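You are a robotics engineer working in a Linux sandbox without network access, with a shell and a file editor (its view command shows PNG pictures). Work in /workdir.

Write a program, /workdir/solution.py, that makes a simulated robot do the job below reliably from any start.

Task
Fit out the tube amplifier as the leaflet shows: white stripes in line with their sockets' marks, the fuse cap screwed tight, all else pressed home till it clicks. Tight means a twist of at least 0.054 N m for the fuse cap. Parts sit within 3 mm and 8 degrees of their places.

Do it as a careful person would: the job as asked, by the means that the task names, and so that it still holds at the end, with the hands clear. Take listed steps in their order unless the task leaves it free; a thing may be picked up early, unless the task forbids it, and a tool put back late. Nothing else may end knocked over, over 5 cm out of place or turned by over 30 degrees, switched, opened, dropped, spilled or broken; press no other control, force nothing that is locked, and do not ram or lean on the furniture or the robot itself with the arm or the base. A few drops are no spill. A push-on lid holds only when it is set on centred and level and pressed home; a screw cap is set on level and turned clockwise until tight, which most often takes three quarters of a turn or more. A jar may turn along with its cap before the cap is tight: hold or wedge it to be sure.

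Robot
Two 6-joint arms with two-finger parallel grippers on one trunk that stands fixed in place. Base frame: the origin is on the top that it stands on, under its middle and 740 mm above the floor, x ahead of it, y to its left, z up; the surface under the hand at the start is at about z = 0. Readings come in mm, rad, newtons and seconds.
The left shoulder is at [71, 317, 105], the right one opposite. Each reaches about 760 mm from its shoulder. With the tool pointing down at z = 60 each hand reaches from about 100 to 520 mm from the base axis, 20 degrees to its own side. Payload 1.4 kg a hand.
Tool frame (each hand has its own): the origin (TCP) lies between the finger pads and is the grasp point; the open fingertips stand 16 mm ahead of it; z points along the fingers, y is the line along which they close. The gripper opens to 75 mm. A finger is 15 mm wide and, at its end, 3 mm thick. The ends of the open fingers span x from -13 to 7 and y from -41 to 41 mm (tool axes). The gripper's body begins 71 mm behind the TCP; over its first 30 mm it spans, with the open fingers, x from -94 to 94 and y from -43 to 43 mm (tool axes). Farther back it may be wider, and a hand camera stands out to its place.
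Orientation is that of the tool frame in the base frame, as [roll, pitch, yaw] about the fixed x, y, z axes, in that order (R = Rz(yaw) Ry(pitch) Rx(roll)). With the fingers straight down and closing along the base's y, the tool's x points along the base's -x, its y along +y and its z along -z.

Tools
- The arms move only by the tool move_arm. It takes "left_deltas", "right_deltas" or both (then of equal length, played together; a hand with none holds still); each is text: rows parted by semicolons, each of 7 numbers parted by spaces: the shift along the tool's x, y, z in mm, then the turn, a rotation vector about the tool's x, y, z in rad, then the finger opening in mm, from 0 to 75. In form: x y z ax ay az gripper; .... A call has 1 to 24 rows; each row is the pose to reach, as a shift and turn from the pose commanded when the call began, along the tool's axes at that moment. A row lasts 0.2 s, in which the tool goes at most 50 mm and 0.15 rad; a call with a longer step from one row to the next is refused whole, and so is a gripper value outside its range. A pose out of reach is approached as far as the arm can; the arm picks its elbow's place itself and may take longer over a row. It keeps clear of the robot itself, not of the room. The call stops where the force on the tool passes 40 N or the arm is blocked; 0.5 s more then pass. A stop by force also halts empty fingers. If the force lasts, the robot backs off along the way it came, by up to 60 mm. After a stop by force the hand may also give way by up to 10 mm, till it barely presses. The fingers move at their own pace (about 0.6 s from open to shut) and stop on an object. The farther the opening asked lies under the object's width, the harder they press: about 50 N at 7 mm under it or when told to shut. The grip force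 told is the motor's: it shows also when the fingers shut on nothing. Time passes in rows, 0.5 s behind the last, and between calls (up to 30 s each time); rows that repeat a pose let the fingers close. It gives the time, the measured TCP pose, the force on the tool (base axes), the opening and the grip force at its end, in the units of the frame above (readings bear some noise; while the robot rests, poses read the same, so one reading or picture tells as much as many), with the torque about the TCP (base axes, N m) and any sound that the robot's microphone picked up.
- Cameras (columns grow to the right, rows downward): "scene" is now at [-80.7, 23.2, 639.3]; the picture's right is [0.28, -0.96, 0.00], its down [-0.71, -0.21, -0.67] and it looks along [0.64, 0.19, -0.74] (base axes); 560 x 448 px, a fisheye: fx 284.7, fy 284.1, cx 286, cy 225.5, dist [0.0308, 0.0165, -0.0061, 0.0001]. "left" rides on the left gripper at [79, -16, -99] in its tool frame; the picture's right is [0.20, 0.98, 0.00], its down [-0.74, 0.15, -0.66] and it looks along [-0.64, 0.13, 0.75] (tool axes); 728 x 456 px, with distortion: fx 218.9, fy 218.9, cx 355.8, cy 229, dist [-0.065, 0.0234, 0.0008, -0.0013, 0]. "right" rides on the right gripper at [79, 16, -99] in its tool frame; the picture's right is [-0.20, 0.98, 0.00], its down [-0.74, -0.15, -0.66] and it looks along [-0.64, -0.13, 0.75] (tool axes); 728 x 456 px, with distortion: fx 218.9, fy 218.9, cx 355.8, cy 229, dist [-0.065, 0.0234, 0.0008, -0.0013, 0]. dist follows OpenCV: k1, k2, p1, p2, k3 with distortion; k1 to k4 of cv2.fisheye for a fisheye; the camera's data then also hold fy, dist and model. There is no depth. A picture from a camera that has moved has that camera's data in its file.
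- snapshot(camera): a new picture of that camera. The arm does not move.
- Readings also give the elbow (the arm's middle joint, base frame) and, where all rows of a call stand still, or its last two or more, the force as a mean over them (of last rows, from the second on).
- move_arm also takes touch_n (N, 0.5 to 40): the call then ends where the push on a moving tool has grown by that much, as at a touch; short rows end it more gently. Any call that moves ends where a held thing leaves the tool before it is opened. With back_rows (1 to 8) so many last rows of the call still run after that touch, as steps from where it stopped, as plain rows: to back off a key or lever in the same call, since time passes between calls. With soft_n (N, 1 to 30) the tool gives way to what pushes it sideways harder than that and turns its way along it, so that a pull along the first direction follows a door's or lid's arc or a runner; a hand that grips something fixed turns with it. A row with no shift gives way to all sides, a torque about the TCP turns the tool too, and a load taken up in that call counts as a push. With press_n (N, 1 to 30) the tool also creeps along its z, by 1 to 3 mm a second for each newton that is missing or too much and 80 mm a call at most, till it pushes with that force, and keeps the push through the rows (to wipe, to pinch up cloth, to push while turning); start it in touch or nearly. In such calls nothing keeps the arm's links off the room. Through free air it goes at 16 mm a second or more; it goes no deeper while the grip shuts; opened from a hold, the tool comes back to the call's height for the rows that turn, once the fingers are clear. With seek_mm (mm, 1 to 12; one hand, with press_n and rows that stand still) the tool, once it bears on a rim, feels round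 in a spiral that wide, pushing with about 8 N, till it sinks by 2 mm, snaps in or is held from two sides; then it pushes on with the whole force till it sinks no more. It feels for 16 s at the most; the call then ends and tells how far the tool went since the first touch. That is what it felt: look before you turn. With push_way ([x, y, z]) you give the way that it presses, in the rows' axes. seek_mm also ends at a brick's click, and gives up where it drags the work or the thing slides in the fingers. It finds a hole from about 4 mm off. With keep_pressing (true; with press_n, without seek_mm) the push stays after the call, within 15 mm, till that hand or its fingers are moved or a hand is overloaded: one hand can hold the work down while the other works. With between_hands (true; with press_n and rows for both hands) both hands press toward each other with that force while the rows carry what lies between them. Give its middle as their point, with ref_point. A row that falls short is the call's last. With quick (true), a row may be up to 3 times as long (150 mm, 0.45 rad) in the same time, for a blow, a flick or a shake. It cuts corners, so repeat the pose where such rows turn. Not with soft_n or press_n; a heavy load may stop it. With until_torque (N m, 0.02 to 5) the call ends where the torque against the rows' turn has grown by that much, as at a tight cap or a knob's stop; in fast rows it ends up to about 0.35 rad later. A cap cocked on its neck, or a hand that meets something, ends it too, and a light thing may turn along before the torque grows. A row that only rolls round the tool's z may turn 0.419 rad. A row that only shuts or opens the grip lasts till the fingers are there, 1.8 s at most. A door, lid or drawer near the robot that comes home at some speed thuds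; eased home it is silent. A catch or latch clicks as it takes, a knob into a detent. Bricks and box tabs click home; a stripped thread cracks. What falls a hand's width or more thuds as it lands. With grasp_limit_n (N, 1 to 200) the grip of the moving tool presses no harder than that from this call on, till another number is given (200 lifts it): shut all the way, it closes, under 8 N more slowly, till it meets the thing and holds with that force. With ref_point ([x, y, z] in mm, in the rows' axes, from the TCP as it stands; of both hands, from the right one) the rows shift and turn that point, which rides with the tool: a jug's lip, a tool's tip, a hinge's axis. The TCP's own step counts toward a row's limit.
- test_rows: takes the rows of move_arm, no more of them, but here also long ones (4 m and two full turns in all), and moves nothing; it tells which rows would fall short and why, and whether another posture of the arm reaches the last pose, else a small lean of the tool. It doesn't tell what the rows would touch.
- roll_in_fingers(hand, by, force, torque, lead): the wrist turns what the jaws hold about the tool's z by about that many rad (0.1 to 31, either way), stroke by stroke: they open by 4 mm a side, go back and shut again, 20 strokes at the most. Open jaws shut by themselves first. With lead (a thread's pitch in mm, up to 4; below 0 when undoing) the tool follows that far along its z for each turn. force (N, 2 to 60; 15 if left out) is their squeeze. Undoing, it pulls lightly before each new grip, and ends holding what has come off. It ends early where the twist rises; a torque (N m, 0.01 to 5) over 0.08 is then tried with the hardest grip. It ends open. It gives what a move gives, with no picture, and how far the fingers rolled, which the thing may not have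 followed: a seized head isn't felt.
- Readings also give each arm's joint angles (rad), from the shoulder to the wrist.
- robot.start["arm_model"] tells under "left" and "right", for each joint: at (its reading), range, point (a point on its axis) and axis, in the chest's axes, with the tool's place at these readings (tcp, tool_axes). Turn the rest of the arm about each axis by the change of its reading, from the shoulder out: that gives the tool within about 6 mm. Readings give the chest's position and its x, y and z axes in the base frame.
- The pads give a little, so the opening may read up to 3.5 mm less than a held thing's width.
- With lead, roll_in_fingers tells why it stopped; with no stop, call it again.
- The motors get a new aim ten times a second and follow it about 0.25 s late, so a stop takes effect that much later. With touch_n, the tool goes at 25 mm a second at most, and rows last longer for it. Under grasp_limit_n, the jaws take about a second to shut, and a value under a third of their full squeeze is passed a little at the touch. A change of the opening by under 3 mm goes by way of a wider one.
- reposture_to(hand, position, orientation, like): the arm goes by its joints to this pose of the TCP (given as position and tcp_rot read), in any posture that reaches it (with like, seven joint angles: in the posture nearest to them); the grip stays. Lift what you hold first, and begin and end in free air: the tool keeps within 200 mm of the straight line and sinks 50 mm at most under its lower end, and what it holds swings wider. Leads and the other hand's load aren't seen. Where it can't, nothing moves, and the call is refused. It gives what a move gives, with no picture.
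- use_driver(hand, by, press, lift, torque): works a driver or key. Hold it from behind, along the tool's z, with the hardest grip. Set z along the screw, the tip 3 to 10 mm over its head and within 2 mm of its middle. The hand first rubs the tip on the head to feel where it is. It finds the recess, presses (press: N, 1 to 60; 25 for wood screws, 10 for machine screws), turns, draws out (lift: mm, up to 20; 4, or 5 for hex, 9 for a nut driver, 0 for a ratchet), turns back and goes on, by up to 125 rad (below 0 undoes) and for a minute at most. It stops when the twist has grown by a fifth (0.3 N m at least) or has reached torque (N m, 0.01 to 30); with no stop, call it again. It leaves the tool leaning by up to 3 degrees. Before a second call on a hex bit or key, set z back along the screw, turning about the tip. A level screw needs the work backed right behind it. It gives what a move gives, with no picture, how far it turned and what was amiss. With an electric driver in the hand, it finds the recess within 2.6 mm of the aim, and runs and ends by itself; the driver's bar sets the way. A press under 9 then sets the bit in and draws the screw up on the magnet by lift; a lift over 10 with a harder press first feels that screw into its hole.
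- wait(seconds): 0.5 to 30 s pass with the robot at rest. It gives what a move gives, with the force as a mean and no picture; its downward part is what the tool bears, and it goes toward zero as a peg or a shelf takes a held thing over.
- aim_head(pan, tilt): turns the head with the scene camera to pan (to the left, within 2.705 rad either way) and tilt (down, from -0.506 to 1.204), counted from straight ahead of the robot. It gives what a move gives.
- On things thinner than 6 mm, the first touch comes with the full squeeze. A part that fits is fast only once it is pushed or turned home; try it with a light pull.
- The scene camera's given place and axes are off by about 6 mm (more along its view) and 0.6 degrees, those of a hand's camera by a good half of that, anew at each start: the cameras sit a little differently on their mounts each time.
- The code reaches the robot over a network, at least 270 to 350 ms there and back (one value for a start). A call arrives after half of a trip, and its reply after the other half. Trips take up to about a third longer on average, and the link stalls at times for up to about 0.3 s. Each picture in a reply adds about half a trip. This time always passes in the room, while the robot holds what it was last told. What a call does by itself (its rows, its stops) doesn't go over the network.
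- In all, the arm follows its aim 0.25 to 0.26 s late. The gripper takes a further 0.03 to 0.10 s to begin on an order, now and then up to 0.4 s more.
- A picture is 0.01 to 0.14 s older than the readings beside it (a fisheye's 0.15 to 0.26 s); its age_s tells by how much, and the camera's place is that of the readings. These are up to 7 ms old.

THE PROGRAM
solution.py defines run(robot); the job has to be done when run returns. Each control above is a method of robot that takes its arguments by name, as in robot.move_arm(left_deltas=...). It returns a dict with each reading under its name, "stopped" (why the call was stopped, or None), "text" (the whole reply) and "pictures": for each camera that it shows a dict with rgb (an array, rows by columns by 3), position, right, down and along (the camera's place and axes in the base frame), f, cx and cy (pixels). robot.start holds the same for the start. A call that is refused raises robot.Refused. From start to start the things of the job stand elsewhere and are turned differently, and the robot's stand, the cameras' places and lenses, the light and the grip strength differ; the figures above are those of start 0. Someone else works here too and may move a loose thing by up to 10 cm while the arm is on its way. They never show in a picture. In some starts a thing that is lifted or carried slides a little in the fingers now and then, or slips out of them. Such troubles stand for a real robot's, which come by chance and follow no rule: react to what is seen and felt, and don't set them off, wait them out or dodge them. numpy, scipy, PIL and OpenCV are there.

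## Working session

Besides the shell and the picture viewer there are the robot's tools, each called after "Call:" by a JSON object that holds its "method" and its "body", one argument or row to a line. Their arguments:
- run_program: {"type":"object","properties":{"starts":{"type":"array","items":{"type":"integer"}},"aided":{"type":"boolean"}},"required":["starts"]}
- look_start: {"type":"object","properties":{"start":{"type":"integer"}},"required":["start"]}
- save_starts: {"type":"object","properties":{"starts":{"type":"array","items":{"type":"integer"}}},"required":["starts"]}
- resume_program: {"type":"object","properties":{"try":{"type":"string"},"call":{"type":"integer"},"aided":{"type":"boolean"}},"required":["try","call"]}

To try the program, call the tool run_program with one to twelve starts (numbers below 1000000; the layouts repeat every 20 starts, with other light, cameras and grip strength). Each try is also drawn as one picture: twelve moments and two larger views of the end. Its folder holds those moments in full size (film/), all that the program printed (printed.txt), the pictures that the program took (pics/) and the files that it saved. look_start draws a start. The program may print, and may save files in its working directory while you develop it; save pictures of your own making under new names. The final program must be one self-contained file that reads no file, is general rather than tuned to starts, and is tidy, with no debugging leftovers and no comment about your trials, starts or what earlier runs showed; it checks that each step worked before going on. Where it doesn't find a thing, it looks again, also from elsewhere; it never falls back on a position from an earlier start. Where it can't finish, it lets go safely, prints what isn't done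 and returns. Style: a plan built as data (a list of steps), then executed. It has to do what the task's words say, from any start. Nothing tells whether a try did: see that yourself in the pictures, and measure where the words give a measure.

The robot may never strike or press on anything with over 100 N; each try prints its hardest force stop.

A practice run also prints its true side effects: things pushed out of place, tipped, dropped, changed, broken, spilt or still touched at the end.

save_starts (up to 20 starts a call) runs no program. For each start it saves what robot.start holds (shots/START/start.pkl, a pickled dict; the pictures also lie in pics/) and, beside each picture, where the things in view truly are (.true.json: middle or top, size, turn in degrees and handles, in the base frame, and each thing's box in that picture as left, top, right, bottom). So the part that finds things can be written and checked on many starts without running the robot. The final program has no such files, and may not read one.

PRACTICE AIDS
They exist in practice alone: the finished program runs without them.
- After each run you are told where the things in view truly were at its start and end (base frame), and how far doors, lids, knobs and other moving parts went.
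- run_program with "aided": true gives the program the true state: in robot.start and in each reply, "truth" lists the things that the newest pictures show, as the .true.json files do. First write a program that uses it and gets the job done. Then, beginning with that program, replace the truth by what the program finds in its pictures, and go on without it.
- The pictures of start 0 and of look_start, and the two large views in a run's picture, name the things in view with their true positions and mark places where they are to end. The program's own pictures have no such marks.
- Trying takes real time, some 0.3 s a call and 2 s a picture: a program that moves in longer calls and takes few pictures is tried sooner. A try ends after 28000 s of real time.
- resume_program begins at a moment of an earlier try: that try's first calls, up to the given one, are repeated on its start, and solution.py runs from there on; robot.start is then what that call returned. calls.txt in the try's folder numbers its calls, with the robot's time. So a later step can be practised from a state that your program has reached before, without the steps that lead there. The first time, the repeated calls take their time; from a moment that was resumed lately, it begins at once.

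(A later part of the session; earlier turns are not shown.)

```bash
cd /workdir && cat src/f_work.py src/g_run.py
```

```text
# ---------------------------------------------------------------- the work

SPARE = 8.              # mm between the part and each open finger
ATTEMPTS = 6            # at one step of the plan
HOPELESS = -90.         # the rating of a pose that can't be used
# The tries at a seat: mm off its axis (along the hand's heading, and across), and newtons at most on its rim.
TRIES = [(0, 0, 5), (0, 0, 5), (0, 0, 9), (1.7, 0, 5), (-1.7, 0, 5), (0, 1.5, 5), (0, -1.5, 5)]
ROW = np.radians(6)     # the cap's turn in one row
TIGHT = .15             # N m of twist, well above the wrist's friction plus what the cap needs


def backed(tools, kind):
    """Tool poses drawn back along the fingers till these are clear of a part that they had between them."""
    lean = np.arccos(np.clip(-tools[..., 2, 2], -1, 1))
    way = 17 + np.minimum((kind.height - kind.grip_at + 4) / np.maximum(np.cos(lean), .1),
                          (kind.radius + 14) / np.maximum(np.sin(lean), .1))
    result = tools.copy()
    result[..., :3, 3] -= way[..., None] * tools[..., :3, 2]
    return result


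def grips_of(kind):
    """Tool poses in a part's frame, by lean and by heading."""
    leans, headings = np.radians(np.arange(0, kind.most_lean + 1, 5)), np.radians(np.arange(0, 360, 10))
    tools = np.array([[leaning((0, 0, 0), heading, lean) for heading in headings] for lean in leans])
    tools[..., :3, 3] = kind.grip_at * UP - tools[..., :3, :3] @ PAD
    return tools


class Fitter(Cell):
    """Takes the parts from their trays to their sockets."""

    # ---- choosing

    def rate(self, arm, part, tools, lift):
        """How good these tool poses are for taking or leaving the part: clear of all else, and easy to reach."""
        flat = tools.reshape(-1, 4, 4)
        aside = np.abs(wrap(heading_of(flat) - arm.kin.bearing(flat[:, :3, 3])))
        scores, ok = np.full(len(flat), -np.inf), np.flatnonzero((aside < 2) & (flat[:, 2, 2] < -.2))
        back, room = backed(flat, part.kind), np.ones(len(flat))
        for choices in ([flat], [pose(lift * UP) @ flat], [back, arm.outward(back, EASE - .05)]):
            if len(ok):
                room[ok] = np.minimum(room[ok], np.max([arm.joints_for(poses[ok])[1] for poses in choices], 0))
                ok = ok[room[ok] > .08]
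        if len(ok):
            balls, obstacles = hand_balls(part.kind.width + 2 * SPARE, arm.mount[:3, 3]), self.bench.obstacles([part])
            tips, rest = (clearance(flat[ok], balls[(balls[:, 2] > -12) == tip], obstacles) for tip in (True, False))
            gaps = np.array([tips + 3, np.minimum(rest, clearance(back[ok], balls, obstacles) - 2)])
            reach = np.linalg.norm(flat[ok, :2, 3] - arm.kin.base[:2], axis=1)
            scores[ok] = (np.minimum(gaps - 12, 0) + 4 * np.minimum(gaps - 6, 0)).sum(0)
            scores[ok] -= 4 * aside[ok] + (reach / 300) ** 2 + 80 * np.maximum(.28 - room[ok], 0)
        return scores.reshape(tools.shape[:-2])

    def rate_socket(self, arm, part, tools):
        """Like rate, at the part's socket; a short reach is stiffer, and a stripe should face the camera."""
        scores = self.rate(arm, part, tools, part.socket.free - part.socket.home + 8)
        scores -= (np.linalg.norm(tools[..., :2, 3] - arm.kin.base[:2], axis=-1) / 300) ** 2
        if part.kind.keyed:
            eye = (inverse(part.socket.in_base()) @ tools @ arm.mount)[..., :3, 3]
            aside = np.abs(np.arctan2(eye[..., 1], -eye[..., 0]))
            scores -= 15 * np.maximum(aside - .78, 0) + 20 * (aside > 1.)
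        return scores

    def choose_grip(self, part):
        """The arm, and the tool's pose in the part's frame, that serve best both to take the part and to fit it."""
        grips, choices = grips_of(part.kind), []
        for arm in self.arms:
            take = self.rate(arm, part, part.in_base() @ grips, 22)
            if np.isfinite(take).any():
                put = self.rate_socket(arm, part, part.socket.in_base() @ grips)
                total = take + (put if part.kind.keyed else put.max(1, keepdims=True)) - np.arange(len(grips))[:, None]
                for hand, grip in part.shunned:
                    total -= 6 * (hand is arm) * ((grips * grip)[..., :3, :3].sum((2, 3)) > 1 + 2 * np.cos(.3))
                best = np.unravel_index(np.argmax(total), total.shape)
                choices.append((total[best], arm, grips[best]))
        score, arm, grip = max(choices, key=lambda c: c[0], default=(-np.inf, None, None))
        if score < HOPELESS:
            raise Trouble(f'there is no way to grip the {part.name}')
        return arm, grip

    def choose_turn(self, arm, part):
        """The turn in its socket that suits the held part best."""
        turns = [0.] if part.kind.keyed else np.radians(np.arange(0, 360, 10))
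        scores = self.rate_socket(arm, part, np.array([part.socket.in_base(t) for t in turns]) @ inverse(arm.hold))
        if scores.max() < HOPELESS:
            raise Trouble(f"the {part.name} can't be fitted as it is held")
        return turns[np.argmax(scores)]

    def choose_stroke(self, arm, part):
        """The longest clockwise run of turns on its holder, a row apart, through which the hand can take the cap."""
        turns = -ROW * np.arange(120)
        scores = self.rate(arm, part, np.array([part.socket.in_base(t) for t in turns]) @ inverse(arm.hold), 25)
        for rows in range(24, 5, -3):
            worst = [scores[k:k + rows + 1].min() for k in range(60)]
            if max(worst) > -14:
                return turns[np.argmax(worst):][:rows + 1]
        raise Trouble('there is no room to turn the cap')

    # ---- taking

    def take(self, part):
        """Picks the part up, unless a hand has it; returns that arm."""
        if part.seat is None:
            return part.hand
        for _ in range(4):
            if part.astray:
                self.hunt(part.hand, part)
            arm, grip = part.hand, part.grip = self.choose_grip(part)
            self.park(self.arms[arm is self.left])
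            self.travel(arm, arm.eased(backed(part.in_base() @ grip, part.kind)), part.kind.width + 2 * SPARE + 2)
            picture = self.look(arm, part.station, [part])
            part.astray = not self.confirm(arm, picture, part)
            if not part.astray and not self.neighbour_moved(arm, picture, part) and self.close_in(arm, part, grip):
                return self.grasp(arm, part)
        raise Trouble(f'the {part.name} is never where it was seen')

    def hunt(self, arm, part):
        """Looks for a part at and around its last place."""
        if not any(self.confirm(arm, view, part) or self.find(arm, view, part) for view in self.views_of(arm, part)):
            raise Trouble(f'the {part.name} is not to be found standing anywhere near')
        part.astray = False

    def neighbour_moved(self, arm, picture, part):
        """Whether one of the parts that stand free near this one has a new place."""
        near = [other for other in self.bench.parts.values()
                if other is not part and other.station is part.station and other.seat.flat
                and np.linalg.norm((other.pose - part.pose)[:2, 3]) < 130]
        return any([self.misses(arm, picture, other) and self.find(arm, picture, other, .62) for other in near])

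    def close_in(self, arm, part, grip):
        """Brings the open fingers round the part; backs out and says so if the part is gone."""
        along = (part.in_base() @ grip)[:3, 2]
        arm.approach(part.in_base() @ grip, along, tries=1)
        part.astray = not self.confirm(arm, self.look(arm, part.station, [part]), part)
        if part.astray:
            self.draw_back(arm, part)
            return False
        sideways, height = arm.miss(part.in_base() @ grip)
        if sideways > .9 or height > 1.5:
            arm.approach(part.in_base() @ grip, along, within=.9)
        return True

    def grasp(self, arm, part):
        """Shuts the fingers on the part, notes how it sits in them, and lifts it."""
        kind = part.kind
        arm.shut(kind.force)
        if not arm.grips(kind):
            raise Trouble(f'the fingers did not get the {part.name}')
        self.look(arm, part.station, [part])
        hold = inverse(arm.tool) @ part.in_base()
        arm.taken = arm.hold = pose((0, -apply(hold, kind.grip_at * UP)[1], 0)) @ hold
        arm.held, part.seat, part.stripe_seen = part, None, False
        arm.glide(arm.eased(pose(22 * UP) @ arm.tool), 4.)
        return arm

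    # ---- setting down

    def foot(self, arm, seat):
        """How far the held part's foot is beside the seat's axis, and its height."""
        foot = (inverse(seat.station.pose) @ arm.tool @ arm.hold)[:3, 3]
        return np.hypot(*(foot[:2] - seat.place)), foot[2]

    def line_up(self, arm, seat, turned, height, off=(0, 0), within=.7):
        """Brings the held part over a seat, by sight."""
        for _ in range(3):
            arm.approach(seat.in_base(turned, height, off) @ inverse(arm.hold), within=within)
            self.see_hold(arm, self.look(arm, seat.station))
            error = step_of(inverse(seat.in_base(turned, height, off)) @ arm.tool @ arm.hold)
            if np.hypot(*error[:2]) < 1.3 * within and abs(error[2]) < 3 and np.linalg.norm(error[3:]) < .04:
                return

    def sink(self, arm, seat, turned, off, most, is_home):
        """Lowers the lined-up part in short steps till is_home(its foot's height, the push) holds; tells if it did.

        Where the part sticks, the hand stirs it and pushes harder: with most newtons at most while it is on the rim.
        """
        lead, force = arm.aim - arm.joints, 0.
        for _ in range(16):
            height = self.foot(arm, seat)[1]
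            entered, lower = height < seat.rim - 2.5, max(min(height, seat.rim + 1) - 3.5, seat.home - 1)
            if force > (16 if entered else most):
                return False
            goals = [seat.in_base(turned, z, off) for z in np.linspace(height, lower, 4)[1:]]
            for angle in np.arange(9 if force else 0) * np.pi / 4:
                stir = (1.5 if entered else 1 + .8 * min(force, 5)) * np.array([np.cos(angle), np.sin(angle)])
                goals.append(seat.in_base(turned + .06 * arm.held.kind.keyed * np.sin(2 * angle), lower, off + stir))
            aims = arm.joints_for(np.array(goals + goals[2:3] * 2) @ inverse(arm.hold))[0] + lead
            share = np.minimum(np.arange(1, len(aims) + 1) / (3 if force < 3 else 1), 1)
            arm.play(aims + np.outer(share, arm.pushing(-force * UP, (arm.tool @ arm.hold)[:3, 3])))
            aside, now = self.foot(arm, seat)
            if is_home(now, force):
                return True
            if aside > 4:
                return False
            if now > height - 1.2:
                force += 2.5 if force < 5 else 4
        return False

    def insert(self, arm, seat, turned, is_home):
        """Carries the held part to a seat and gets it home; if it sticks, lifts it and tries again, also beside."""
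        part = arm.held
        self.travel(arm, arm.eased(seat.in_base(turned, seat.free + 16) @ inverse(arm.hold)))
        self.see_hold(arm, self.look(arm, seat.station))
        if seat.free > seat.rim + 6:
            self.line_up(arm, seat, turned, seat.free + 4, within=1.)
        for radial, across, most in TRIES:
            off = (turn(heading_of(inverse(seat.station.pose) @ arm.tool) * UP) @ (radial, across, 0))[:2]
            self.line_up(arm, seat, turned, seat.rim + 4, off)
            if seat is part.socket and part.kind.keyed and not part.stripe_seen:
                raise Trouble(f"the {part.name}'s stripe is not to be seen")
            if self.sink(arm, seat, turned, off, most, is_home):
                return
            arm.relax()
            arm.glide(pose((seat.rim + 6 - self.foot(arm, seat)[1]) * UP) @ arm.tool, 3.)
            self.see_hold(arm, self.look(arm, seat.station))
        raise Trouble(f'the {part.name} does not go home')

    def let_go(self, arm, part):
        arm.relax()
        arm.open(part.kind.width + 2 * SPARE - 4)

    def draw_back(self, arm, part):
        """Takes the open fingers away from a part."""
        arm.glide(arm.eased(backed(arm.tool, part.kind), .5), 8.)

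    def put_back(self, arm):
        """Sets a held part down where it was taken."""
        part, seat = arm.held, arm.held.store
        self.insert(arm, seat, yaw_of(part.pose), lambda foot, push: foot < seat.home + 1 + .8 * push)
        part.settle(seat, yaw_of(part.pose))
        self.let_go(arm, part)
        self.draw_back(arm, part)

    # ---- the steps of the plan

    def fit(self, arm, part, is_home, fall=0.):
        """Gets the held part home in its socket and leaves it there."""
        self.insert(arm, part.socket, self.choose_turn(arm, part), is_home)
        part.settle(part.socket, height=part.socket.home - fall)
        self.let_go(arm, part)
        self.draw_back(arm, part)

    def press_in(self, part):
        """Presses a part into its socket till it clicks."""
        if part.seat is not part.socket:
            arm = self.take(part)
            snaps = arm.snaps
            self.fit(arm, part, lambda foot, push: arm.snaps > snaps)
        self.inspect(part)

    def drop_in(self, part):
        """Lowers the fuse into its holder as far as the fingers can go, or till it stands on the bottom."""
        if part.seat is not part.socket:
            home = part.socket.home
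            self.fit(self.take(part), part, lambda foot, push: foot < home + (8 if push >= 5 else 3), FUSE_FALL)
        self.inspect(part)

    def screw_on(self, part):
        """Screws the cap on its holder till it is tight."""
        if part.seat is not part.socket:
            self.set_on(part)
        self.tighten(part)
        self.inspect(part)

    def set_on(self, part):
        """Sets the cap on its holder and starts it on the thread."""
        arm, seat = self.take(part), part.socket
        turns = self.choose_stroke(arm, part)
        self.insert(arm, seat, turns[0], lambda foot, push: foot < seat.home + 1.5)
        if self.turn_cap(arm, seat, turns, seat.home):
            arm.glide(seat.in_base(turns[0]) @ inverse(arm.hold))
            raise Trouble('the cap sits askew')
        part.settle(seat, height=seat.home - PITCH * (turns[0] - turns[-1]) / (2 * np.pi))
        self.let_go(arm, part)

    def turn_cap(self, arm, seat, turns, height):
        """One stroke with the cap in the fingers; tells whether the twist rose and stayed up."""
        lead, risen = arm.sag + arm.pushing(-1.5 * UP, (arm.tool @ arm.hold)[:3, 3]), False
        aims = arm.joints_for([seat.in_base(t, height - 1) @ inverse(arm.hold) for t in turns[1:]])[0] + lead
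        while len(aims):
            rows = 1 if risen else 3
            arm.play(aims[:rows])
            if arm.twist > (TIGHT if risen else 2 * TIGHT):
                return True
            aims, risen = aims[rows:], arm.twist > TIGHT
        return False

    def tighten(self, part):
        """Turns the cap clockwise, stroke by stroke, till it is tight."""
        arm, seat, kind = part.hand, part.socket, part.kind
        arm.hold = inverse(part.grip)
        turns = self.choose_stroke(arm, part)
        for _ in range(int(24 / (turns[0] - turns[-1]))):
            height = part.pose[2, 3]
            start = seat.in_base(turns[0], height) @ inverse(arm.hold)
            if max(arm.miss(start)) < 12:
                arm.glide(start)
            else:
                self.travel(arm, arm.eased(backed(start, kind)), kind.width + 2 * SPARE)
            self.look(arm, seat.station, [part])
            arm.approach(seat.in_base(turns[0], height) @ inverse(arm.hold), within=.8, tries=2)
            arm.shut(30)
            if not arm.grips(kind):
                self.let_go(arm, part)
                self.draw_back(arm, part)
                self.inspect(part)
                raise Trouble('the fingers did not get the cap')
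            tight = self.turn_cap(arm, seat, turns, height)
            sunk = max(height - PITCH * (turns[0] - turns[-1]) / (2 * np.pi), CAP_TIGHT_AT)
            part.settle(seat, height=CAP_TIGHT_AT if tight else sunk)
            self.let_go(arm, part)
            if tight:
                return self.draw_back(arm, part)
        raise Trouble('the cap does not get tight')

    def inspect(self, part):
        """Sees that a part has stayed in its socket."""
        arm, root = part.hand, np.diag(spread((.3, .3, 1.), (.5, .5, .01)))
        for picture in self.views_of(arm, part):
            if self.fit_part(arm, picture, part, part.in_base(), root)[0].support > STILL:
                part.fitted = True
                return
        self.lose(part, part.in_base())
        raise Trouble(f'the {part.name} is not in its socket')

    # ---- troubles

    def lose(self, part, last):
        """Notes that a part has gone from this pose: it is to be looked for below, or in its store if that is near."""
        if np.linalg.norm((last - part.store.in_base())[:2, 3]) > 15:
            part.store = self.bench.spot(last[:2, 3])
        part.settle(part.store, yaw_of(inverse(part.store.station.pose) @ last))
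        part.astray = True

    def free(self, arm, part):
        """Gets a hand into free air, with the part if it still has it."""
        if arm.held and not arm.grips(part.kind):
            arm.held = None
            self.lose(part, arm.tool @ arm.hold)
        if arm.held:
            arm.relax()
            aside, height = self.foot(arm, part.socket)
            rise = part.socket.free + 6 - height if aside < 15 else 0
            arm.glide(arm.eased(pose(max(rise, 15) * UP) @ arm.tool))
            return
        if arm.opening == 0:
            self.let_go(arm, part)
        if arm.tool[2, 3] < 150:
            self.draw_back(arm, part)

    def recover(self, part, trouble, regrip):
        """Frees the hand after a trouble, and finds a lost station again; regrip: it also sets its load down."""
        arm = part.hand
        if arm:
            self.free(arm, part)
        if isinstance(trouble, Lost):
            for each in self.arms:
                self.park(each)
            self.locate_all([trouble.station])
        elif arm and (regrip or not arm.held):
            part.shunned.append((arm, part.grip))
        if regrip and arm and arm.held:
            self.put_back(arm)

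    def carry_out(self, action, part):
        """Does one step of the plan. After a trouble it tries again, also with other grips; at last it lets go."""
        trouble = None
        for attempt in range(ATTEMPTS + 2):
            try:
                if trouble:
                    self.recover(part, trouble, regrip=attempt % 2 == 0 or attempt >= ATTEMPTS)
                if attempt >= ATTEMPTS:
                    break
                return getattr(self, action)(part)
            except Trouble as error:
                trouble = error
                print(f'{part.name}: {trouble}')
        raise trouble

    def finish(self):
        """Takes the hands clear."""
        for arm in self.arms:
            try:
                self.park(arm)
            except Trouble as trouble:
                print(f'while clearing the {arm.name} hand: {trouble}')


# ---------------------------------------------------------------- the plan, in the leaflet's order

PLAN = [
    ('press_in', 'bulb'), ('drop_in', 'fuse'),
    ('press_in', 'dome'), ('screw_on', 'fuse cap'),
    ('press_in', 'knob 1'), ('press_in', 'knob 2'),
    ('press_in', 'small tube 1'), ('press_in', 'small tube 2'), ('press_in', 'small tube 3'),
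    ('press_in', 'shield 1'), ('press_in', 'shield 2'), ('press_in', 'shield 3'),
    ('press_in', 'rectifier'),
    ('press_in', 'capacitor'),
    ('press_in', 'output tube 1'), ('press_in', 'output tube 2')]


def run(robot):
    fitter = Fitter(robot)
    try:
        fitter.survey()
        for action, name in PLAN:
            fitter.carry_out(action, fitter.bench.parts[name])
    except Trouble as trouble:
        print('Giving up:', trouble)
    fitter.finish()
    missing = [name for _, name in PLAN if not fitter.bench.parts[name].fitted]
    print('Not done: ' + ', '.join(missing) if missing else 'The amplifier is fitted out.')
```

Call:
{"method": "run_program", "body": {
  "starts": [2000,2001,2002,2003,2004,2005,2006,2007,2008,2009,2010,2011],
  "aided": false
}}

```text
start 2000: the program ran to its end; ended at 1082 s after 519 calls; force stops 0; side effects: none; picture: runs/027_start2000/film.png
truly, at the start (base frame, mm): amplifier chassis middle [326.0, 152.0, 54.0], turned -90.0 degrees; glass fuse middle [273.0, 583.0, 24.0], turned -93.0 degrees; pilot bulb middle [267.0, 463.0, 22.0], turned -93.0 degrees; fuse cap middle [270.0, 523.0, 20.0], turned -93.0 degrees; pilot dome middle [263.0, 403.0, 27.0], turned -93.0 degrees; round control knob middle [274.0, -190.0, 18.0], turned -98.0 degrees; round control knob middle [262.0, -269.0, 18.0], turned -98.0 degrees; small tube middle [342.0, 559.0, 38.0], turned -93.0 degrees; small tube middle [338.0, 489.0, 38.0], turned -93.0 degrees; small tube middle [334.0, 419.0, 38.0], turned -93.0 degrees; tube shield middle [412.0, 555.0, 38.0], turned -93.0 degrees; tube shield middle [408.0, 485.0, 38.0], turned -93.0 degrees; tube shield middle [404.0, 415.0, 38.0], turned -93.0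 degrees; rectifier tube middle [365.0, -157.0, 54.0], turned -63.0 degrees; can capacitor middle [356.0, -217.0, 54.0], turned -148.0 degrees; output tube middle [348.0, -271.0, 64.0], turned -123.0 degrees
truly, at the end (base frame, mm): amplifier chassis middle [326.0, 152.0, 54.0], turned -90.0 degrees; fuse cap middle [265.0, 262.0, 72.0], turned -66.0 degrees; pilot dome middle [265.0, 197.0, 65.0], turned -140.0 degrees; round control knob middle [264.0, 132.0, 59.0], turned -41.0 degrees; round control knob middle [264.0, 72.0, 59.0], turned -110.0 degrees; tube shield middle [316.0, 267.0, 76.0], turned -139.0 degrees; tube shield middle [316.0, 215.0, 76.0], turned 180.0 degrees; tube shield middle [316.0, 163.0, 76.0], turned -140.0 degrees; rectifier tube middle [379.0, 182.0, 91.0], turned -90.0 degrees; can capacitor middle [379.0, 122.0, 91.0], turned -91.0 degrees; output tube middle [321.0, 107.0, 101.0], turned -91.0 degrees; output tube middle [313.0, 44.0, 101.0], turned -91.0 degrees; amplifier parts board middle [368.0, 487.0, 10.0], turned -93.0 degrees; amplifier parts board middle [352.0, -241.0, 11.0], turned -98.0 degrees; toaster browning dial middle [130.0, 832.0, 38.0], turned to 100.0 degrees (shut 0.0, open 250.0)
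truly, parts that move: toaster browning dial turns from 0 (shut) to 250 (open) degrees: 100 at the start, 100 to 100 on the way, 100 at the end
The amplifier is fitted out.

start 2001: the program ran to its end; ended at 1051 s after 504 calls; force stops 0; side effects: none; picture: runs/027_start2001/film.png
truly, at the start (base frame, mm): amplifier chassis middle [300.0, 167.0, 54.0], turned -96.0 degrees; glass fuse middle [238.0, 585.0, 24.0], turned -101.0 degrees; pilot bulb middle [215.0, 467.0, 22.0], turned -101.0 degrees; fuse cap middle [227.0, 526.0, 20.0], turned -101.0 degrees; pilot dome middle [204.0, 408.0, 27.0], turned -101.0 degrees; round control knob middle [212.0, -194.0, 18.0], turned -89.0 degrees; round control knob middle [214.0, -274.0, 18.0], turned -89.0 degrees; small tube middle [303.0, 552.0, 38.0], turned -101.0 degrees; small tube middle [290.0, 483.0, 38.0], turned -101.0 degrees; small tube middle [276.0, 415.0, 38.0], turned -101.0 degrees; tube shield middle [372.0, 539.0, 38.0], turned -101.0 degrees; tube shield middle [358.0, 470.0, 38.0], turned -101.0 degrees; tube shield middle [345.0, 401.0, 38.0], turned -101.0 degrees; rectifier tube middle [297.0, -148.0, 54.0], turned -54.0 degrees; can capacitor middle [298.0, -208.0, 54.0], turned -139.0 degrees; output tube middle [298.0, -263.0, 64.0], turned -114.0 degrees
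truly, at the end (base frame, mm): amplifier chassis middle [300.0, 167.0, 54.0], turned -96.0 degrees; fuse cap middle [252.0, 283.0, 72.0], turned -109.0 degrees; pilot dome middle [245.0, 218.0, 65.0], turned 174.0 degrees; round control knob middle [238.0, 154.0, 59.0], turned -47.0 degrees; round control knob middle [231.0, 94.0, 59.0], turned -105.0 degrees; tube shield middle [303.0, 282.0, 76.0], turned -147.0 degrees; tube shield middle [297.0, 230.0, 76.0], turned 163.0 degrees; tube shield middle [292.0, 179.0, 76.0], turned -156.0 degrees; rectifier tube middle [356.0, 191.0, 91.0], turned -97.0 degrees; can capacitor middle [351.0, 131.0, 91.0], turned -97.0 degrees; output tube middle [291.0, 122.0, 101.0], turned -96.0 degrees; output tube middle [276.0, 61.0, 101.0], turned -97.0 degrees; amplifier parts board middle [319.0, 478.0, 10.0], turned -101.0 degrees; amplifier parts board middle [298.0, -233.0, 11.0], turned -89.0 degrees; toaster browning dial middle [80.0, 832.0, 38.0], turned to 100.0 degrees (shut 0.0, open 250.0)
truly, parts that move: toaster browning dial turns from 0 (shut) to 250 (open) degrees: 100 at the start, 100 to 100 on the way, 100 at the end
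The amplifier is fitted out.

start 2002: the program ran to its end; ended at 1095 s after 505 calls; force stops 0; side effects: none; picture: runs/027_start2002/film.png
truly, at the start (base frame, mm): amplifier chassis middle [315.0, 152.0, 54.0], turned -80.0 degrees; glass fuse middle [201.0, 570.0, 24.0], turned -89.0 degrees; pilot bulb middle [203.0, 450.0, 22.0], turned -89.0 degrees; fuse cap middle [202.0, 510.0, 20.0], turned -89.0 degrees; pilot dome middle [204.0, 390.0, 27.0], turned -89.0 degrees; round control knob middle [211.0, -193.0, 18.0], turned -89.0 degrees; round control knob middle [212.0, -273.0, 18.0], turned -89.0 degrees; small tube middle [272.0, 551.0, 38.0], turned -89.0 degrees; small tube middle [273.0, 481.0, 38.0], turned -89.0 degrees; small tube middle [274.0, 411.0, 38.0], turned -89.0 degrees; tube shield middle [342.0, 552.0, 38.0], turned -89.0 degrees; tube shield middle [343.0, 482.0, 38.0], turned -89.0 degrees; tube shield middle [344.0, 412.0, 38.0], turned -89.0 degrees; rectifier tube middle [295.0, -147.0, 54.0], turned -54.0 degrees; can capacitor middle [296.0, -207.0, 54.0], turned -139.0 degrees; output tube middle [297.0, -262.0, 64.0], turned -114.0 degrees
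truly, at the end (base frame, mm): amplifier chassis middle [315.0, 152.0, 54.0], turned -80.0 degrees; fuse cap middle [236.0, 250.0, 72.0], turned -80.0 degrees; pilot dome middle [247.0, 186.0, 65.0], turned 170.0 degrees; round control knob middle [258.0, 121.0, 59.0], turned -50.0 degrees; round control knob middle [269.0, 62.0, 59.0], turned -110.0 degrees; tube shield middle [285.0, 263.0, 76.0], turned -139.0 degrees; tube shield middle [294.0, 212.0, 76.0], turned -170.0 degrees; tube shield middle [303.0, 161.0, 76.0], turned -140.0 degrees; rectifier tube middle [362.0, 191.0, 91.0], turned -80.0 degrees; can capacitor middle [373.0, 132.0, 91.0], turned -81.0 degrees; output tube middle [319.0, 107.0, 101.0], turned -78.0 degrees; output tube middle [322.0, 43.0, 101.0], turned -80.0 degrees; amplifier parts board middle [303.0, 482.0, 10.0], turned -89.0 degrees; amplifier parts board middle [296.0, -232.0, 11.0], turned -89.0 degrees; toaster browning dial middle [80.0, 832.0, 38.0], turned to 100.0 degrees (shut 0.0, open 250.0)
truly, parts that move: toaster browning dial turns from 0 (shut) to 250 (open) degrees: 100 at the start, 100 to 100 on the way, 100 at the end
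The amplifier is fitted out.

start 2003: the program ran to its end; ended at 1148 s after 540 calls; force stops 0; side effects: none; picture: runs/027_start2003/film.png
truly, at the start (base frame, mm): amplifier chassis middle [374.0, 175.0, 54.0], turned -77.0 degrees; glass fuse middle [269.0, 581.0, 24.0], turned -92.0 degrees; fuse cap middle [267.0, 521.0, 20.0], turned -92.0 degrees; pilot dome middle [263.0, 401.0, 27.0], turned -92.0 degrees; round control knob middle [269.0, -191.0, 18.0], turned -89.0 degrees; round control knob middle [270.0, -271.0, 18.0], turned -89.0 degrees; small tube middle [338.0, 559.0, 38.0], turned -92.0 degrees; small tube middle [336.0, 489.0, 38.0], turned -92.0 degrees; small tube middle [334.0, 419.0, 38.0], turned -92.0 degrees; tube shield middle [408.0, 557.0, 38.0], turned -92.0 degrees; tube shield middle [406.0, 487.0, 38.0], turned -92.0 degrees; tube shield middle [404.0, 417.0, 38.0], turned -92.0 degrees; rectifier tube middle [354.0, -145.0, 54.0], turned -54.0 degrees; can capacitor middle [354.0, -205.0, 54.0], turned -139.0 degrees; output tube middle [355.0, -260.0, 64.0], turned -114.0 degrees; output tube middle [355.0, -315.0, 64.0], turned -29.0 degrees
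truly, at the end (base frame, mm): amplifier chassis middle [374.0, 175.0, 54.0], turned -77.0 degrees; fuse cap middle [291.0, 269.0, 72.0], turned -178.0 degrees; pilot dome middle [305.0, 205.0, 65.0], turned -128.0 degrees; round control knob middle [319.0, 142.0, 59.0], turned -38.0 degrees; round control knob middle [332.0, 83.0, 59.0], turned -117.0 degrees; tube shield middle [339.0, 285.0, 76.0], turned -167.0 degrees; tube shield middle [351.0, 234.0, 76.0], turned -177.0 degrees; tube shield middle [361.0, 183.0, 76.0], turned -138.0 degrees; rectifier tube middle [419.0, 215.0, 91.0], turned -78.0 degrees; can capacitor middle [433.0, 157.0, 91.0], turned -78.0 degrees; output tube middle [380.0, 130.0, 101.0], turned -76.0 degrees; output tube middle [386.0, 67.0, 101.0], turned -78.0 degrees; amplifier parts board middle [366.0, 488.0, 10.0], turned -92.0 degrees; amplifier parts board middle [355.0, -230.0, 11.0], turned -89.0 degrees; toaster browning dial middle [130.0, 832.0, 38.0], turned to 100.0 degrees (shut 0.0, open 250.0)
truly, parts that move: toaster browning dial turns from 0 (shut) to 250 (open) degrees: 100 at the start, 100 to 100 on the way, 100 at the end
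The amplifier is fitted out.

start 2004: the program ran to its end; ended at 1106 s after 527 calls; force stops 0; side effects: none; picture: runs/027_start2004/film.png
truly, at the start (base frame, mm): amplifier chassis middle [374.0, 175.0, 54.0], turned -106.0 degrees; glass fuse middle [257.0, 583.0, 24.0], turned -87.0 degrees; pilot bulb middle [263.0, 463.0, 22.0], turned -87.0 degrees; fuse cap middle [260.0, 523.0, 20.0], turned -87.0 degrees; pilot dome middle [266.0, 403.0, 27.0], turned -87.0 degrees; round control knob middle [268.0, -178.0, 18.0], turned -95.0 degrees; round control knob middle [261.0, -257.0, 18.0], turned -95.0 degrees; small tube middle [328.0, 566.0, 38.0], turned -87.0 degrees; small tube middle [331.0, 496.0, 38.0], turned -87.0 degrees; small tube middle [335.0, 426.0, 38.0], turned -87.0 degrees; tube shield middle [398.0, 570.0, 38.0], turned -87.0 degrees; tube shield middle [401.0, 500.0, 38.0], turned -87.0 degrees; tube shield middle [405.0, 430.0, 38.0], turned -87.0 degrees; rectifier tube middle [357.0, -141.0, 54.0], turned -60.0 degrees; can capacitor middle [352.0, -201.0, 54.0], turned -145.0 degrees; output tube middle [346.0, -255.0, 64.0], turned -120.0 degrees
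truly, at the end (base frame, mm): amplifier chassis middle [374.0, 175.0, 54.0], turned -106.0 degrees; fuse cap middle [346.0, 298.0, 72.0], turned -56.0 degrees; pilot dome middle [328.0, 235.0, 65.0], turned -126.0 degrees; round control knob middle [310.0, 173.0, 59.0], turned -37.0 degrees; round control knob middle [294.0, 115.0, 59.0], turned -106.0 degrees; tube shield middle [396.0, 289.0, 76.0], turned -146.0 degrees; tube shield middle [382.0, 239.0, 76.0], turned -86.0 degrees; tube shield middle [368.0, 189.0, 76.0], turned -126.0 degrees; rectifier tube middle [434.0, 190.0, 91.0], turned -107.0 degrees; can capacitor middle [418.0, 131.0, 91.0], turned -107.0 degrees; output tube middle [358.0, 133.0, 101.0], turned -105.0 degrees; output tube middle [333.0, 75.0, 101.0], turned -106.0 degrees; amplifier parts board middle [361.0, 498.0, 10.0], turned -87.0 degrees; amplifier parts board middle [349.0, -226.0, 11.0], turned -95.0 degrees; toaster browning dial middle [130.0, 832.0, 38.0], turned to 100.0 degrees (shut 0.0, open 250.0)
truly, parts that move: toaster browning dial turns from 0 (shut) to 250 (open) degrees: 100 at the start, 100 to 100 on the way, 100 at the end
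The amplifier is fitted out.

start 2005: the program ran to its end; ended at 1052 s after 492 calls; force stops 0; side effects: none; picture: runs/027_start2005/film.png
truly, at the start (base frame, mm): amplifier chassis middle [361.0, 188.0, 54.0], turned -91.0 degrees; glass fuse middle [252.0, 577.0, 24.0], turned -86.0 degrees; pilot bulb middle [260.0, 457.0, 22.0], turned -86.0 degrees; fuse cap middle [256.0, 517.0, 20.0], turned -86.0 degrees; pilot dome middle [265.0, 397.0, 27.0], turned -86.0 degrees; round control knob middle [258.0, -189.0, 18.0], turned -93.0 degrees; round control knob middle [255.0, -269.0, 18.0], turned -93.0 degrees; small tube middle [323.0, 562.0, 38.0], turned -86.0 degrees; small tube middle [328.0, 492.0, 38.0], turned -86.0 degrees; small tube middle [333.0, 422.0, 38.0], turned -86.0 degrees; tube shield middle [393.0, 567.0, 38.0], turned -86.0 degrees; tube shield middle [398.0, 497.0, 38.0], turned -86.0 degrees; tube shield middle [403.0, 427.0, 38.0], turned -86.0 degrees; rectifier tube middle [345.0, -148.0, 54.0], turned -58.0 degrees; can capacitor middle [342.0, -208.0, 54.0], turned -143.0 degrees; output tube middle [340.0, -263.0, 64.0], turned -118.0 degrees
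truly, at the end (base frame, mm): amplifier chassis middle [361.0, 188.0, 54.0], turned -91.0 degrees; fuse cap middle [302.0, 299.0, 72.0], turned -62.0 degrees; pilot dome middle [301.0, 234.0, 65.0], turned -132.0 degrees; round control knob middle [300.0, 169.0, 59.0], turned -42.0 degrees; round control knob middle [298.0, 109.0, 59.0], turned -111.0 degrees; tube shield middle [353.0, 303.0, 76.0], turned -131.0 degrees; tube shield middle [352.0, 251.0, 76.0], turned 169.0 degrees; tube shield middle [351.0, 199.0, 76.0], turned -132.0 degrees; rectifier tube middle [415.0, 217.0, 91.0], turned -92.0 degrees; can capacitor middle [414.0, 156.0, 91.0], turned -92.0 degrees; output tube middle [356.0, 143.0, 101.0], turned -91.0 degrees; output tube middle [347.0, 80.0, 101.0], turned -92.0 degrees; amplifier parts board middle [358.0, 494.0, 10.0], turned -86.0 degrees; amplifier parts board middle [341.0, -233.0, 11.0], turned -93.0 degrees; toaster browning dial middle [130.0, 832.0, 38.0], turned to 100.0 degrees (shut 0.0, open 250.0)
truly, parts that move: toaster browning dial turns from 0 (shut) to 250 (open) degrees: 100 at the start, 100 to 100 on the way, 100 at the end
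The amplifier is fitted out.

start 2006: the program ran to its end; ended at 1078 s after 513 calls; force stops 0; side effects: none; picture: runs/027_start2006/film.png
truly, at the start (base frame, mm): amplifier chassis middle [353.0, 154.0, 54.0], turned -96.0 degrees; glass fuse middle [260.0, 530.0, 24.0], turned -90.0 degrees; pilot bulb middle [260.0, 410.0, 22.0], turned -90.0 degrees; fuse cap middle [260.0, 470.0, 20.0], turned -90.0 degrees; pilot dome middle [260.0, 350.0, 27.0], turned -90.0 degrees; round control knob middle [260.0, -258.0, 18.0], turned -94.0 degrees; round control knob middle [254.0, -337.0, 18.0], turned -94.0 degrees; small tube middle [330.0, 510.0, 38.0], turned -90.0 degrees; small tube middle [330.0, 440.0, 38.0], turned -90.0 degrees; small tube middle [330.0, 370.0, 38.0], turned -90.0 degrees; tube shield middle [400.0, 510.0, 38.0], turned -90.0 degrees; tube shield middle [400.0, 440.0, 38.0], turned -90.0 degrees; tube shield middle [400.0, 370.0, 38.0], turned -90.0 degrees; rectifier tube middle [348.0, -219.0, 54.0], turned -59.0 degrees; can capacitor middle [344.0, -279.0, 54.0], turned -144.0 degrees; output tube middle [339.0, -334.0, 64.0], turned -119.0 degrees
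truly, at the end (base frame, mm): amplifier chassis middle [353.0, 154.0, 54.0], turned -96.0 degrees; fuse cap middle [303.0, 270.0, 72.0], turned -73.0 degrees; pilot dome middle [297.0, 205.0, 65.0], turned -126.0 degrees; round control knob middle [290.0, 140.0, 59.0], turned -26.0 degrees; round control knob middle [284.0, 81.0, 59.0], turned 54.0 degrees; tube shield middle [355.0, 270.0, 76.0], turned -126.0 degrees; tube shield middle [349.0, 218.0, 76.0], turned -176.0 degrees; tube shield middle [344.0, 166.0, 76.0], turned -116.0 degrees; rectifier tube middle [409.0, 179.0, 91.0], turned -98.0 degrees; can capacitor middle [404.0, 119.0, 91.0], turned -97.0 degrees; output tube middle [345.0, 110.0, 101.0], turned -95.0 degrees; output tube middle [330.0, 48.0, 101.0], turned -96.0 degrees; amplifier parts board middle [360.0, 440.0, 10.0], turned -90.0 degrees; amplifier parts board middle [342.0, -304.0, 11.0], turned -94.0 degrees; toaster cancel button middle [70.0, 785.0, 38.0], slid to -0.0 (shut 0.0, open 2.0)
truly, parts that move: toaster cancel button slides from 0 (shut) to 2 (open) mm: -0 at the start, -0 to -0 on the way, -0 at the end
The amplifier is fitted out.

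start 2007: the program ran to its end; ended at 1059 s after 501 calls; force stops 0; side effects: none; picture: runs/027_start2007/film.png
truly, at the start (base frame, mm): amplifier chassis middle [331.0, 179.0, 54.0], turned -86.0 degrees; glass fuse middle [250.0, 583.0, 24.0], turned -89.0 degrees; fuse cap middle [251.0, 523.0, 20.0], turned -89.0 degrees; pilot dome middle [252.0, 403.0, 27.0], turned -89.0 degrees; round control knob middle [253.0, -204.0, 18.0], turned -94.0 degrees; round control knob middle [248.0, -284.0, 18.0], turned -94.0 degrees; small tube middle [320.0, 564.0, 38.0], turned -89.0 degrees; small tube middle [321.0, 494.0, 38.0], turned -89.0 degrees; small tube middle [322.0, 424.0, 38.0], turned -89.0 degrees; tube shield middle [390.0, 564.0, 38.0], turned -89.0 degrees; tube shield middle [391.0, 494.0, 38.0], turned -89.0 degrees; tube shield middle [392.0, 424.0, 38.0], turned -89.0 degrees; rectifier tube middle [341.0, -165.0, 54.0], turned -59.0 degrees; can capacitor middle [337.0, -225.0, 54.0], turned -144.0 degrees; output tube middle [333.0, -280.0, 64.0], turned -119.0 degrees; output tube middle [329.0, -334.0, 64.0], turned -34.0 degrees
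truly, at the end (base frame, mm): amplifier chassis middle [331.0, 179.0, 54.0], turned -86.0 degrees; fuse cap middle [264.0, 285.0, 72.0], turned -61.0 degrees; pilot dome middle [268.0, 220.0, 65.0], turned -137.0 degrees; round control knob middle [272.0, 155.0, 59.0], turned -67.0 degrees; round control knob middle [276.0, 95.0, 59.0], turned -106.0 degrees; tube shield middle [314.0, 293.0, 76.0], turned -136.0 degrees; tube shield middle [318.0, 241.0, 76.0], turned -177.0 degrees; tube shield middle [321.0, 189.0, 76.0], turned -137.0 degrees; rectifier tube middle [382.0, 212.0, 91.0], turned -87.0 degrees; can capacitor middle [388.0, 152.0, 91.0], turned -87.0 degrees; output tube middle [330.0, 134.0, 101.0], turned -86.0 degrees; output tube middle [326.0, 70.0, 101.0], turned -87.0 degrees; amplifier parts board middle [351.0, 494.0, 10.0], turned -89.0 degrees; amplifier parts board middle [335.0, -250.0, 11.0], turned -94.0 degrees; toaster browning dial middle [130.0, 832.0, 38.0], turned to 100.0 degrees (shut 0.0, open 250.0)
truly, parts that move: toaster browning dial turns from 0 (shut) to 250 (open) degrees: 100 at the start, 100 to 100 on the way, 100 at the end
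The amplifier is fitted out.

start 2008: the program ran to its end; ended at 1415 s after 662 calls; force stops 0; side effects: none; picture: runs/027_start2008/film.png
truly, at the start (base frame, mm): amplifier chassis middle [309.0, 158.0, 54.0], turned -92.0 degrees; glass fuse middle [217.0, 584.0, 24.0], turned -93.0 degrees; pilot bulb middle [211.0, 464.0, 22.0], turned -93.0 degrees; fuse cap middle [214.0, 524.0, 20.0], turned -93.0 degrees; pilot dome middle [208.0, 404.0, 27.0], turned -93.0 degrees; round control knob middle [213.0, -171.0, 18.0], turned -96.0 degrees; round control knob middle [205.0, -251.0, 18.0], turned -96.0 degrees; small tube middle [286.0, 560.0, 38.0], turned -93.0 degrees; small tube middle [282.0, 490.0, 38.0], turned -93.0 degrees; small tube middle [279.0, 421.0, 38.0], turned -93.0 degrees; tube shield middle [356.0, 557.0, 38.0], turned -93.0 degrees; tube shield middle [352.0, 487.0, 38.0], turned -93.0 degrees; tube shield middle [349.0, 417.0, 38.0], turned -93.0 degrees; rectifier tube middle [302.0, -135.0, 54.0], turned -61.0 degrees; can capacitor middle [296.0, -194.0, 54.0], turned -146.0 degrees; output tube middle [291.0, -249.0, 64.0], turned -121.0 degrees
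truly, at the end (base frame, mm): amplifier chassis middle [309.0, 158.0, 54.0], turned -92.0 degrees; fuse cap middle [252.0, 270.0, 72.0], turned -68.0 degrees; pilot dome middle [249.0, 205.0, 65.0], turned -152.0 degrees; round control knob middle [247.0, 140.0, 59.0], turned -42.0 degrees; round control knob middle [245.0, 80.0, 59.0], turned -70.0 degrees; tube shield middle [303.0, 274.0, 76.0], turned -131.0 degrees; tube shield middle [301.0, 222.0, 76.0], turned 177.0 degrees; tube shield middle [299.0, 170.0, 76.0], turned -152.0 degrees; rectifier tube middle [363.0, 187.0, 91.0], turned -92.0 degrees; can capacitor middle [278.0, -199.0, 38.0], turned -125.0 degrees; output tube middle [291.0, -249.0, 64.0], turned -121.0 degrees; output tube middle [285.0, -303.0, 64.0], turned -36.0 degrees; amplifier parts board middle [312.0, 489.0, 10.0], turned -93.0 degrees; amplifier parts board middle [294.0, -219.0, 11.0], turned -96.0 degrees; toaster browning dial middle [80.0, 832.0, 38.0], turned to 100.0 degrees (shut 0.0, open 250.0)
truly, parts that move: toaster browning dial turns from 0 (shut) to 250 (open) degrees: 100 at the start, 100 to 100 on the way, 100 at the end
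capacitor: the capacitor's stripe is not to be seen
capacitor: the capacitor's stripe is not to be seen
capacitor: the capacitor does not go home
capacitor: the capacitor's stripe is not to be seen
capacitor: the capacitor is not to be found standing anywhere near
capacitor: the capacitor is not to be found standing anywhere near
Giving up: the capacitor is not to be found standing anywhere near
Not done: capacitor, output tube 1, output tube 2

start 2009: the program ran to its end; ended at 394 s after 200 calls; force stops 0; side effects: none; picture: runs/027_start2009/film.png
truly, at the start (base frame, mm): amplifier chassis middle [309.0, 174.0, 54.0], turned -107.0 degrees; glass fuse middle [208.0, 575.0, 24.0], turned -90.0 degrees; pilot bulb middle [209.0, 455.0, 22.0], turned -90.0 degrees; fuse cap middle [209.0, 515.0, 20.0], turned -90.0 degrees; pilot dome middle [210.0, 395.0, 27.0], turned -90.0 degrees; round control knob middle [226.0, -178.0, 18.0], turned -96.0 degrees; round control knob middle [217.0, -258.0, 18.0], turned -96.0 degrees; small tube middle [278.0, 556.0, 38.0], turned -90.0 degrees; small tube middle [279.0, 486.0, 38.0], turned -90.0 degrees; small tube middle [280.0, 416.0, 38.0], turned -90.0 degrees; tube shield middle [348.0, 557.0, 38.0], turned -90.0 degrees; tube shield middle [349.0, 487.0, 38.0], turned -90.0 degrees; tube shield middle [350.0, 417.0, 38.0], turned -90.0 degrees; rectifier tube middle [315.0, -142.0, 54.0], turned -61.0 degrees; can capacitor middle [309.0, -202.0, 54.0], turned -146.0 degrees; output tube middle [303.0, -257.0, 64.0], turned -121.0 degrees
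truly, at the end (base frame, mm): amplifier chassis middle [309.0, 173.0, 54.0], turned -107.0 degrees; fuse cap middle [283.0, 297.0, 72.0], turned -59.0 degrees; pilot dome middle [264.0, 234.0, 65.0], turned -177.0 degrees; round control knob middle [267.0, -266.0, 18.0], turned -97.0 degrees; round control knob middle [217.0, -258.0, 18.0], turned -96.0 degrees; small tube middle [278.0, 556.0, 38.0], turned -90.0 degrees; small tube middle [279.0, 486.0, 38.0], turned -90.0 degrees; small tube middle [280.0, 416.0, 38.0], turned -90.0 degrees; tube shield middle [348.0, 557.0, 38.0], turned -90.0 degrees; tube shield middle [349.0, 487.0, 38.0], turned -90.0 degrees; tube shield middle [350.0, 417.0, 38.0], turned -90.0 degrees; rectifier tube middle [315.0, -142.0, 54.0], turned -61.0 degrees; can capacitor middle [309.0, -202.0, 54.0], turned -146.0 degrees; output tube middle [303.0, -257.0, 64.0], turned -121.0 degrees; output tube middle [297.0, -311.0, 64.0], turned -36.0 degrees; amplifier parts board middle [306.0, -227.0, 11.0], turned -96.0 degrees
knob 1: left hand out of reach, approached as far as the arm can
knob 1: left hand out of reach, approached as far as the arm can
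knob 1: left hand out of reach, approached as far as the arm can
knob 1: left hand out of reach, approached as far as the arm can
knob 1: left hand out of reach, approached as far as the arm can
knob 1: left hand out of reach, approached as far as the arm can
knob 1: left hand out of reach, approached as far as the arm can
knob 1: left hand out of reach, approached as far as the arm can
Giving up: left hand out of reach, approached as far as the arm can
while clearing the left hand: left hand out of reach, approached as far as the arm can
Not done: knob 1, knob 2, small tube 1, small tube 2, small tube 3, shield 1, shield 2, shield 3, rectifier, capacitor, output tube 1, output tube 2

start 2010: the program ran to its end; ended at 1026 s after 490 calls; force stops 0; side effects: none; picture: runs/027_start2010/film.png
truly, at the start (base frame, mm): amplifier chassis middle [275.0, 168.0, 54.0], turned -105.0 degrees; glass fuse middle [210.0, 580.0, 24.0], turned -90.0 degrees; pilot bulb middle [210.0, 460.0, 22.0], turned -90.0 degrees; fuse cap middle [210.0, 520.0, 20.0], turned -90.0 degrees; pilot dome middle [210.0, 400.0, 27.0], turned -90.0 degrees; round control knob middle [214.0, -216.0, 18.0], turned -89.0 degrees; round control knob middle [215.0, -296.0, 18.0], turned -89.0 degrees; small tube middle [280.0, 560.0, 38.0], turned -90.0 degrees; small tube middle [280.0, 490.0, 38.0], turned -90.0 degrees; small tube middle [280.0, 420.0, 38.0], turned -90.0 degrees; tube shield middle [350.0, 560.0, 38.0], turned -90.0 degrees; tube shield middle [350.0, 490.0, 38.0], turned -90.0 degrees; tube shield middle [350.0, 420.0, 38.0], turned -90.0 degrees; rectifier tube middle [299.0, -170.0, 54.0], turned -54.0 degrees; can capacitor middle [299.0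, -230.0, 54.0], turned -139.0 degrees; output tube middle [300.0, -285.0, 64.0], turned -114.0 degrees
truly, at the end (base frame, mm): amplifier chassis middle [275.0, 168.0, 54.0], turned -105.0 degrees; fuse cap middle [246.0, 290.0, 72.0], turned -63.0 degrees; pilot dome middle [228.0, 227.0, 65.0], turned 175.0 degrees; round control knob middle [211.0, 165.0, 59.0], turned -46.0 degrees; round control knob middle [195.0, 107.0, 59.0], turned -95.0 degrees; tube shield middle [296.0, 281.0, 76.0], turned -146.0 degrees; tube shield middle [282.0, 231.0, 76.0], turned -135.0 degrees; tube shield middle [268.0, 181.0, 76.0], turned -126.0 degrees; rectifier tube middle [334.0, 183.0, 91.0], turned -106.0 degrees; can capacitor middle [319.0, 125.0, 91.0], turned -106.0 degrees; output tube middle [259.0, 125.0, 101.0], turned -104.0 degrees; output tube middle [235.0, 67.0, 101.0], turned -106.0 degrees; amplifier parts board middle [310.0, 490.0, 10.0], turned -90.0 degrees; amplifier parts board middle [300.0, -254.0, 11.0], turned -89.0 degrees; toaster browning dial middle [80.0, 832.0, 38.0], turned to 100.0 degrees (shut 0.0, open 250.0)
truly, parts that move: toaster browning dial turns from 0 (shut) to 250 (open) degrees: 100 at the start, 100 to 100 on the way, 100 at the end
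The amplifier is fitted out.

start 2011: the program ran to its end; ended at 1104 s after 508 calls; force stops 0; side effects: none; picture: runs/027_start2011/film.png
truly, at the start (base frame, mm): amplifier chassis middle [289.0, 183.0, 54.0], turned -95.0 degrees; glass fuse middle [208.0, 568.0, 24.0], turned -87.0 degrees; pilot bulb middle [214.0, 449.0, 22.0], turned -87.0 degrees; fuse cap middle [211.0, 509.0, 20.0], turned -87.0 degrees; pilot dome middle [217.0, 389.0, 27.0], turned -87.0 degrees; round control knob middle [219.0, -185.0, 18.0], turned -85.0 degrees; round control knob middle [226.0, -264.0, 18.0], turned -85.0 degrees; small tube middle [279.0, 552.0, 38.0], turned -87.0 degrees; small tube middle [283.0, 482.0, 38.0], turned -87.0 degrees; small tube middle [286.0, 412.0, 38.0], turned -87.0 degrees; tube shield middle [349.0, 555.0, 38.0], turned -87.0 degrees; tube shield middle [352.0, 485.0, 38.0], turned -87.0 degrees; tube shield middle [356.0, 415.0, 38.0], turned -87.0 degrees; rectifier tube middle [299.0, -132.0, 54.0], turned -50.0 degrees; can capacitor middle [305.0, -192.0, 54.0], turned -135.0 degrees; output tube middle [310.0, -246.0, 64.0], turned -110.0 degrees
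truly, at the end (base frame, mm): amplifier chassis middle [289.0, 183.0, 54.0], turned -95.0 degrees; fuse cap middle [237.0, 297.0, 72.0], turned -64.0 degrees; pilot dome middle [232.0, 233.0, 65.0], turned -135.0 degrees; round control knob middle [227.0, 168.0, 59.0], turned -45.0 degrees; round control knob middle [222.0, 108.0, 59.0], turned -104.0 degrees; tube shield middle [288.0, 298.0, 76.0], turned -125.0 degrees; tube shield middle [284.0, 246.0, 76.0], turned 175.0 degrees; tube shield middle [280.0, 195.0, 76.0], turned -155.0 degrees; rectifier tube middle [344.0, 209.0, 91.0], turned -93.0 degrees; can capacitor middle [341.0, 149.0, 91.0], turned -95.0 degrees; output tube middle [281.0, 138.0, 101.0], turned -94.0 degrees; output tube middle [268.0, 76.0, 101.0], turned -94.0 degrees; amplifier parts board middle [313.0, 483.0, 10.0], turned -87.0 degrees; amplifier parts board middle [307.0, -217.0, 11.0], turned -85.0 degrees; toaster browning dial middle [80.0, 832.0, 38.0], turned to 100.0 degrees (shut 0.0, open 250.0)
truly, parts that move: toaster browning dial turns from 0 (shut) to 250 (open) degrees: 100 at the start, 100 to 100 on the way, 100 at the end
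The amplifier is fitted out.
```

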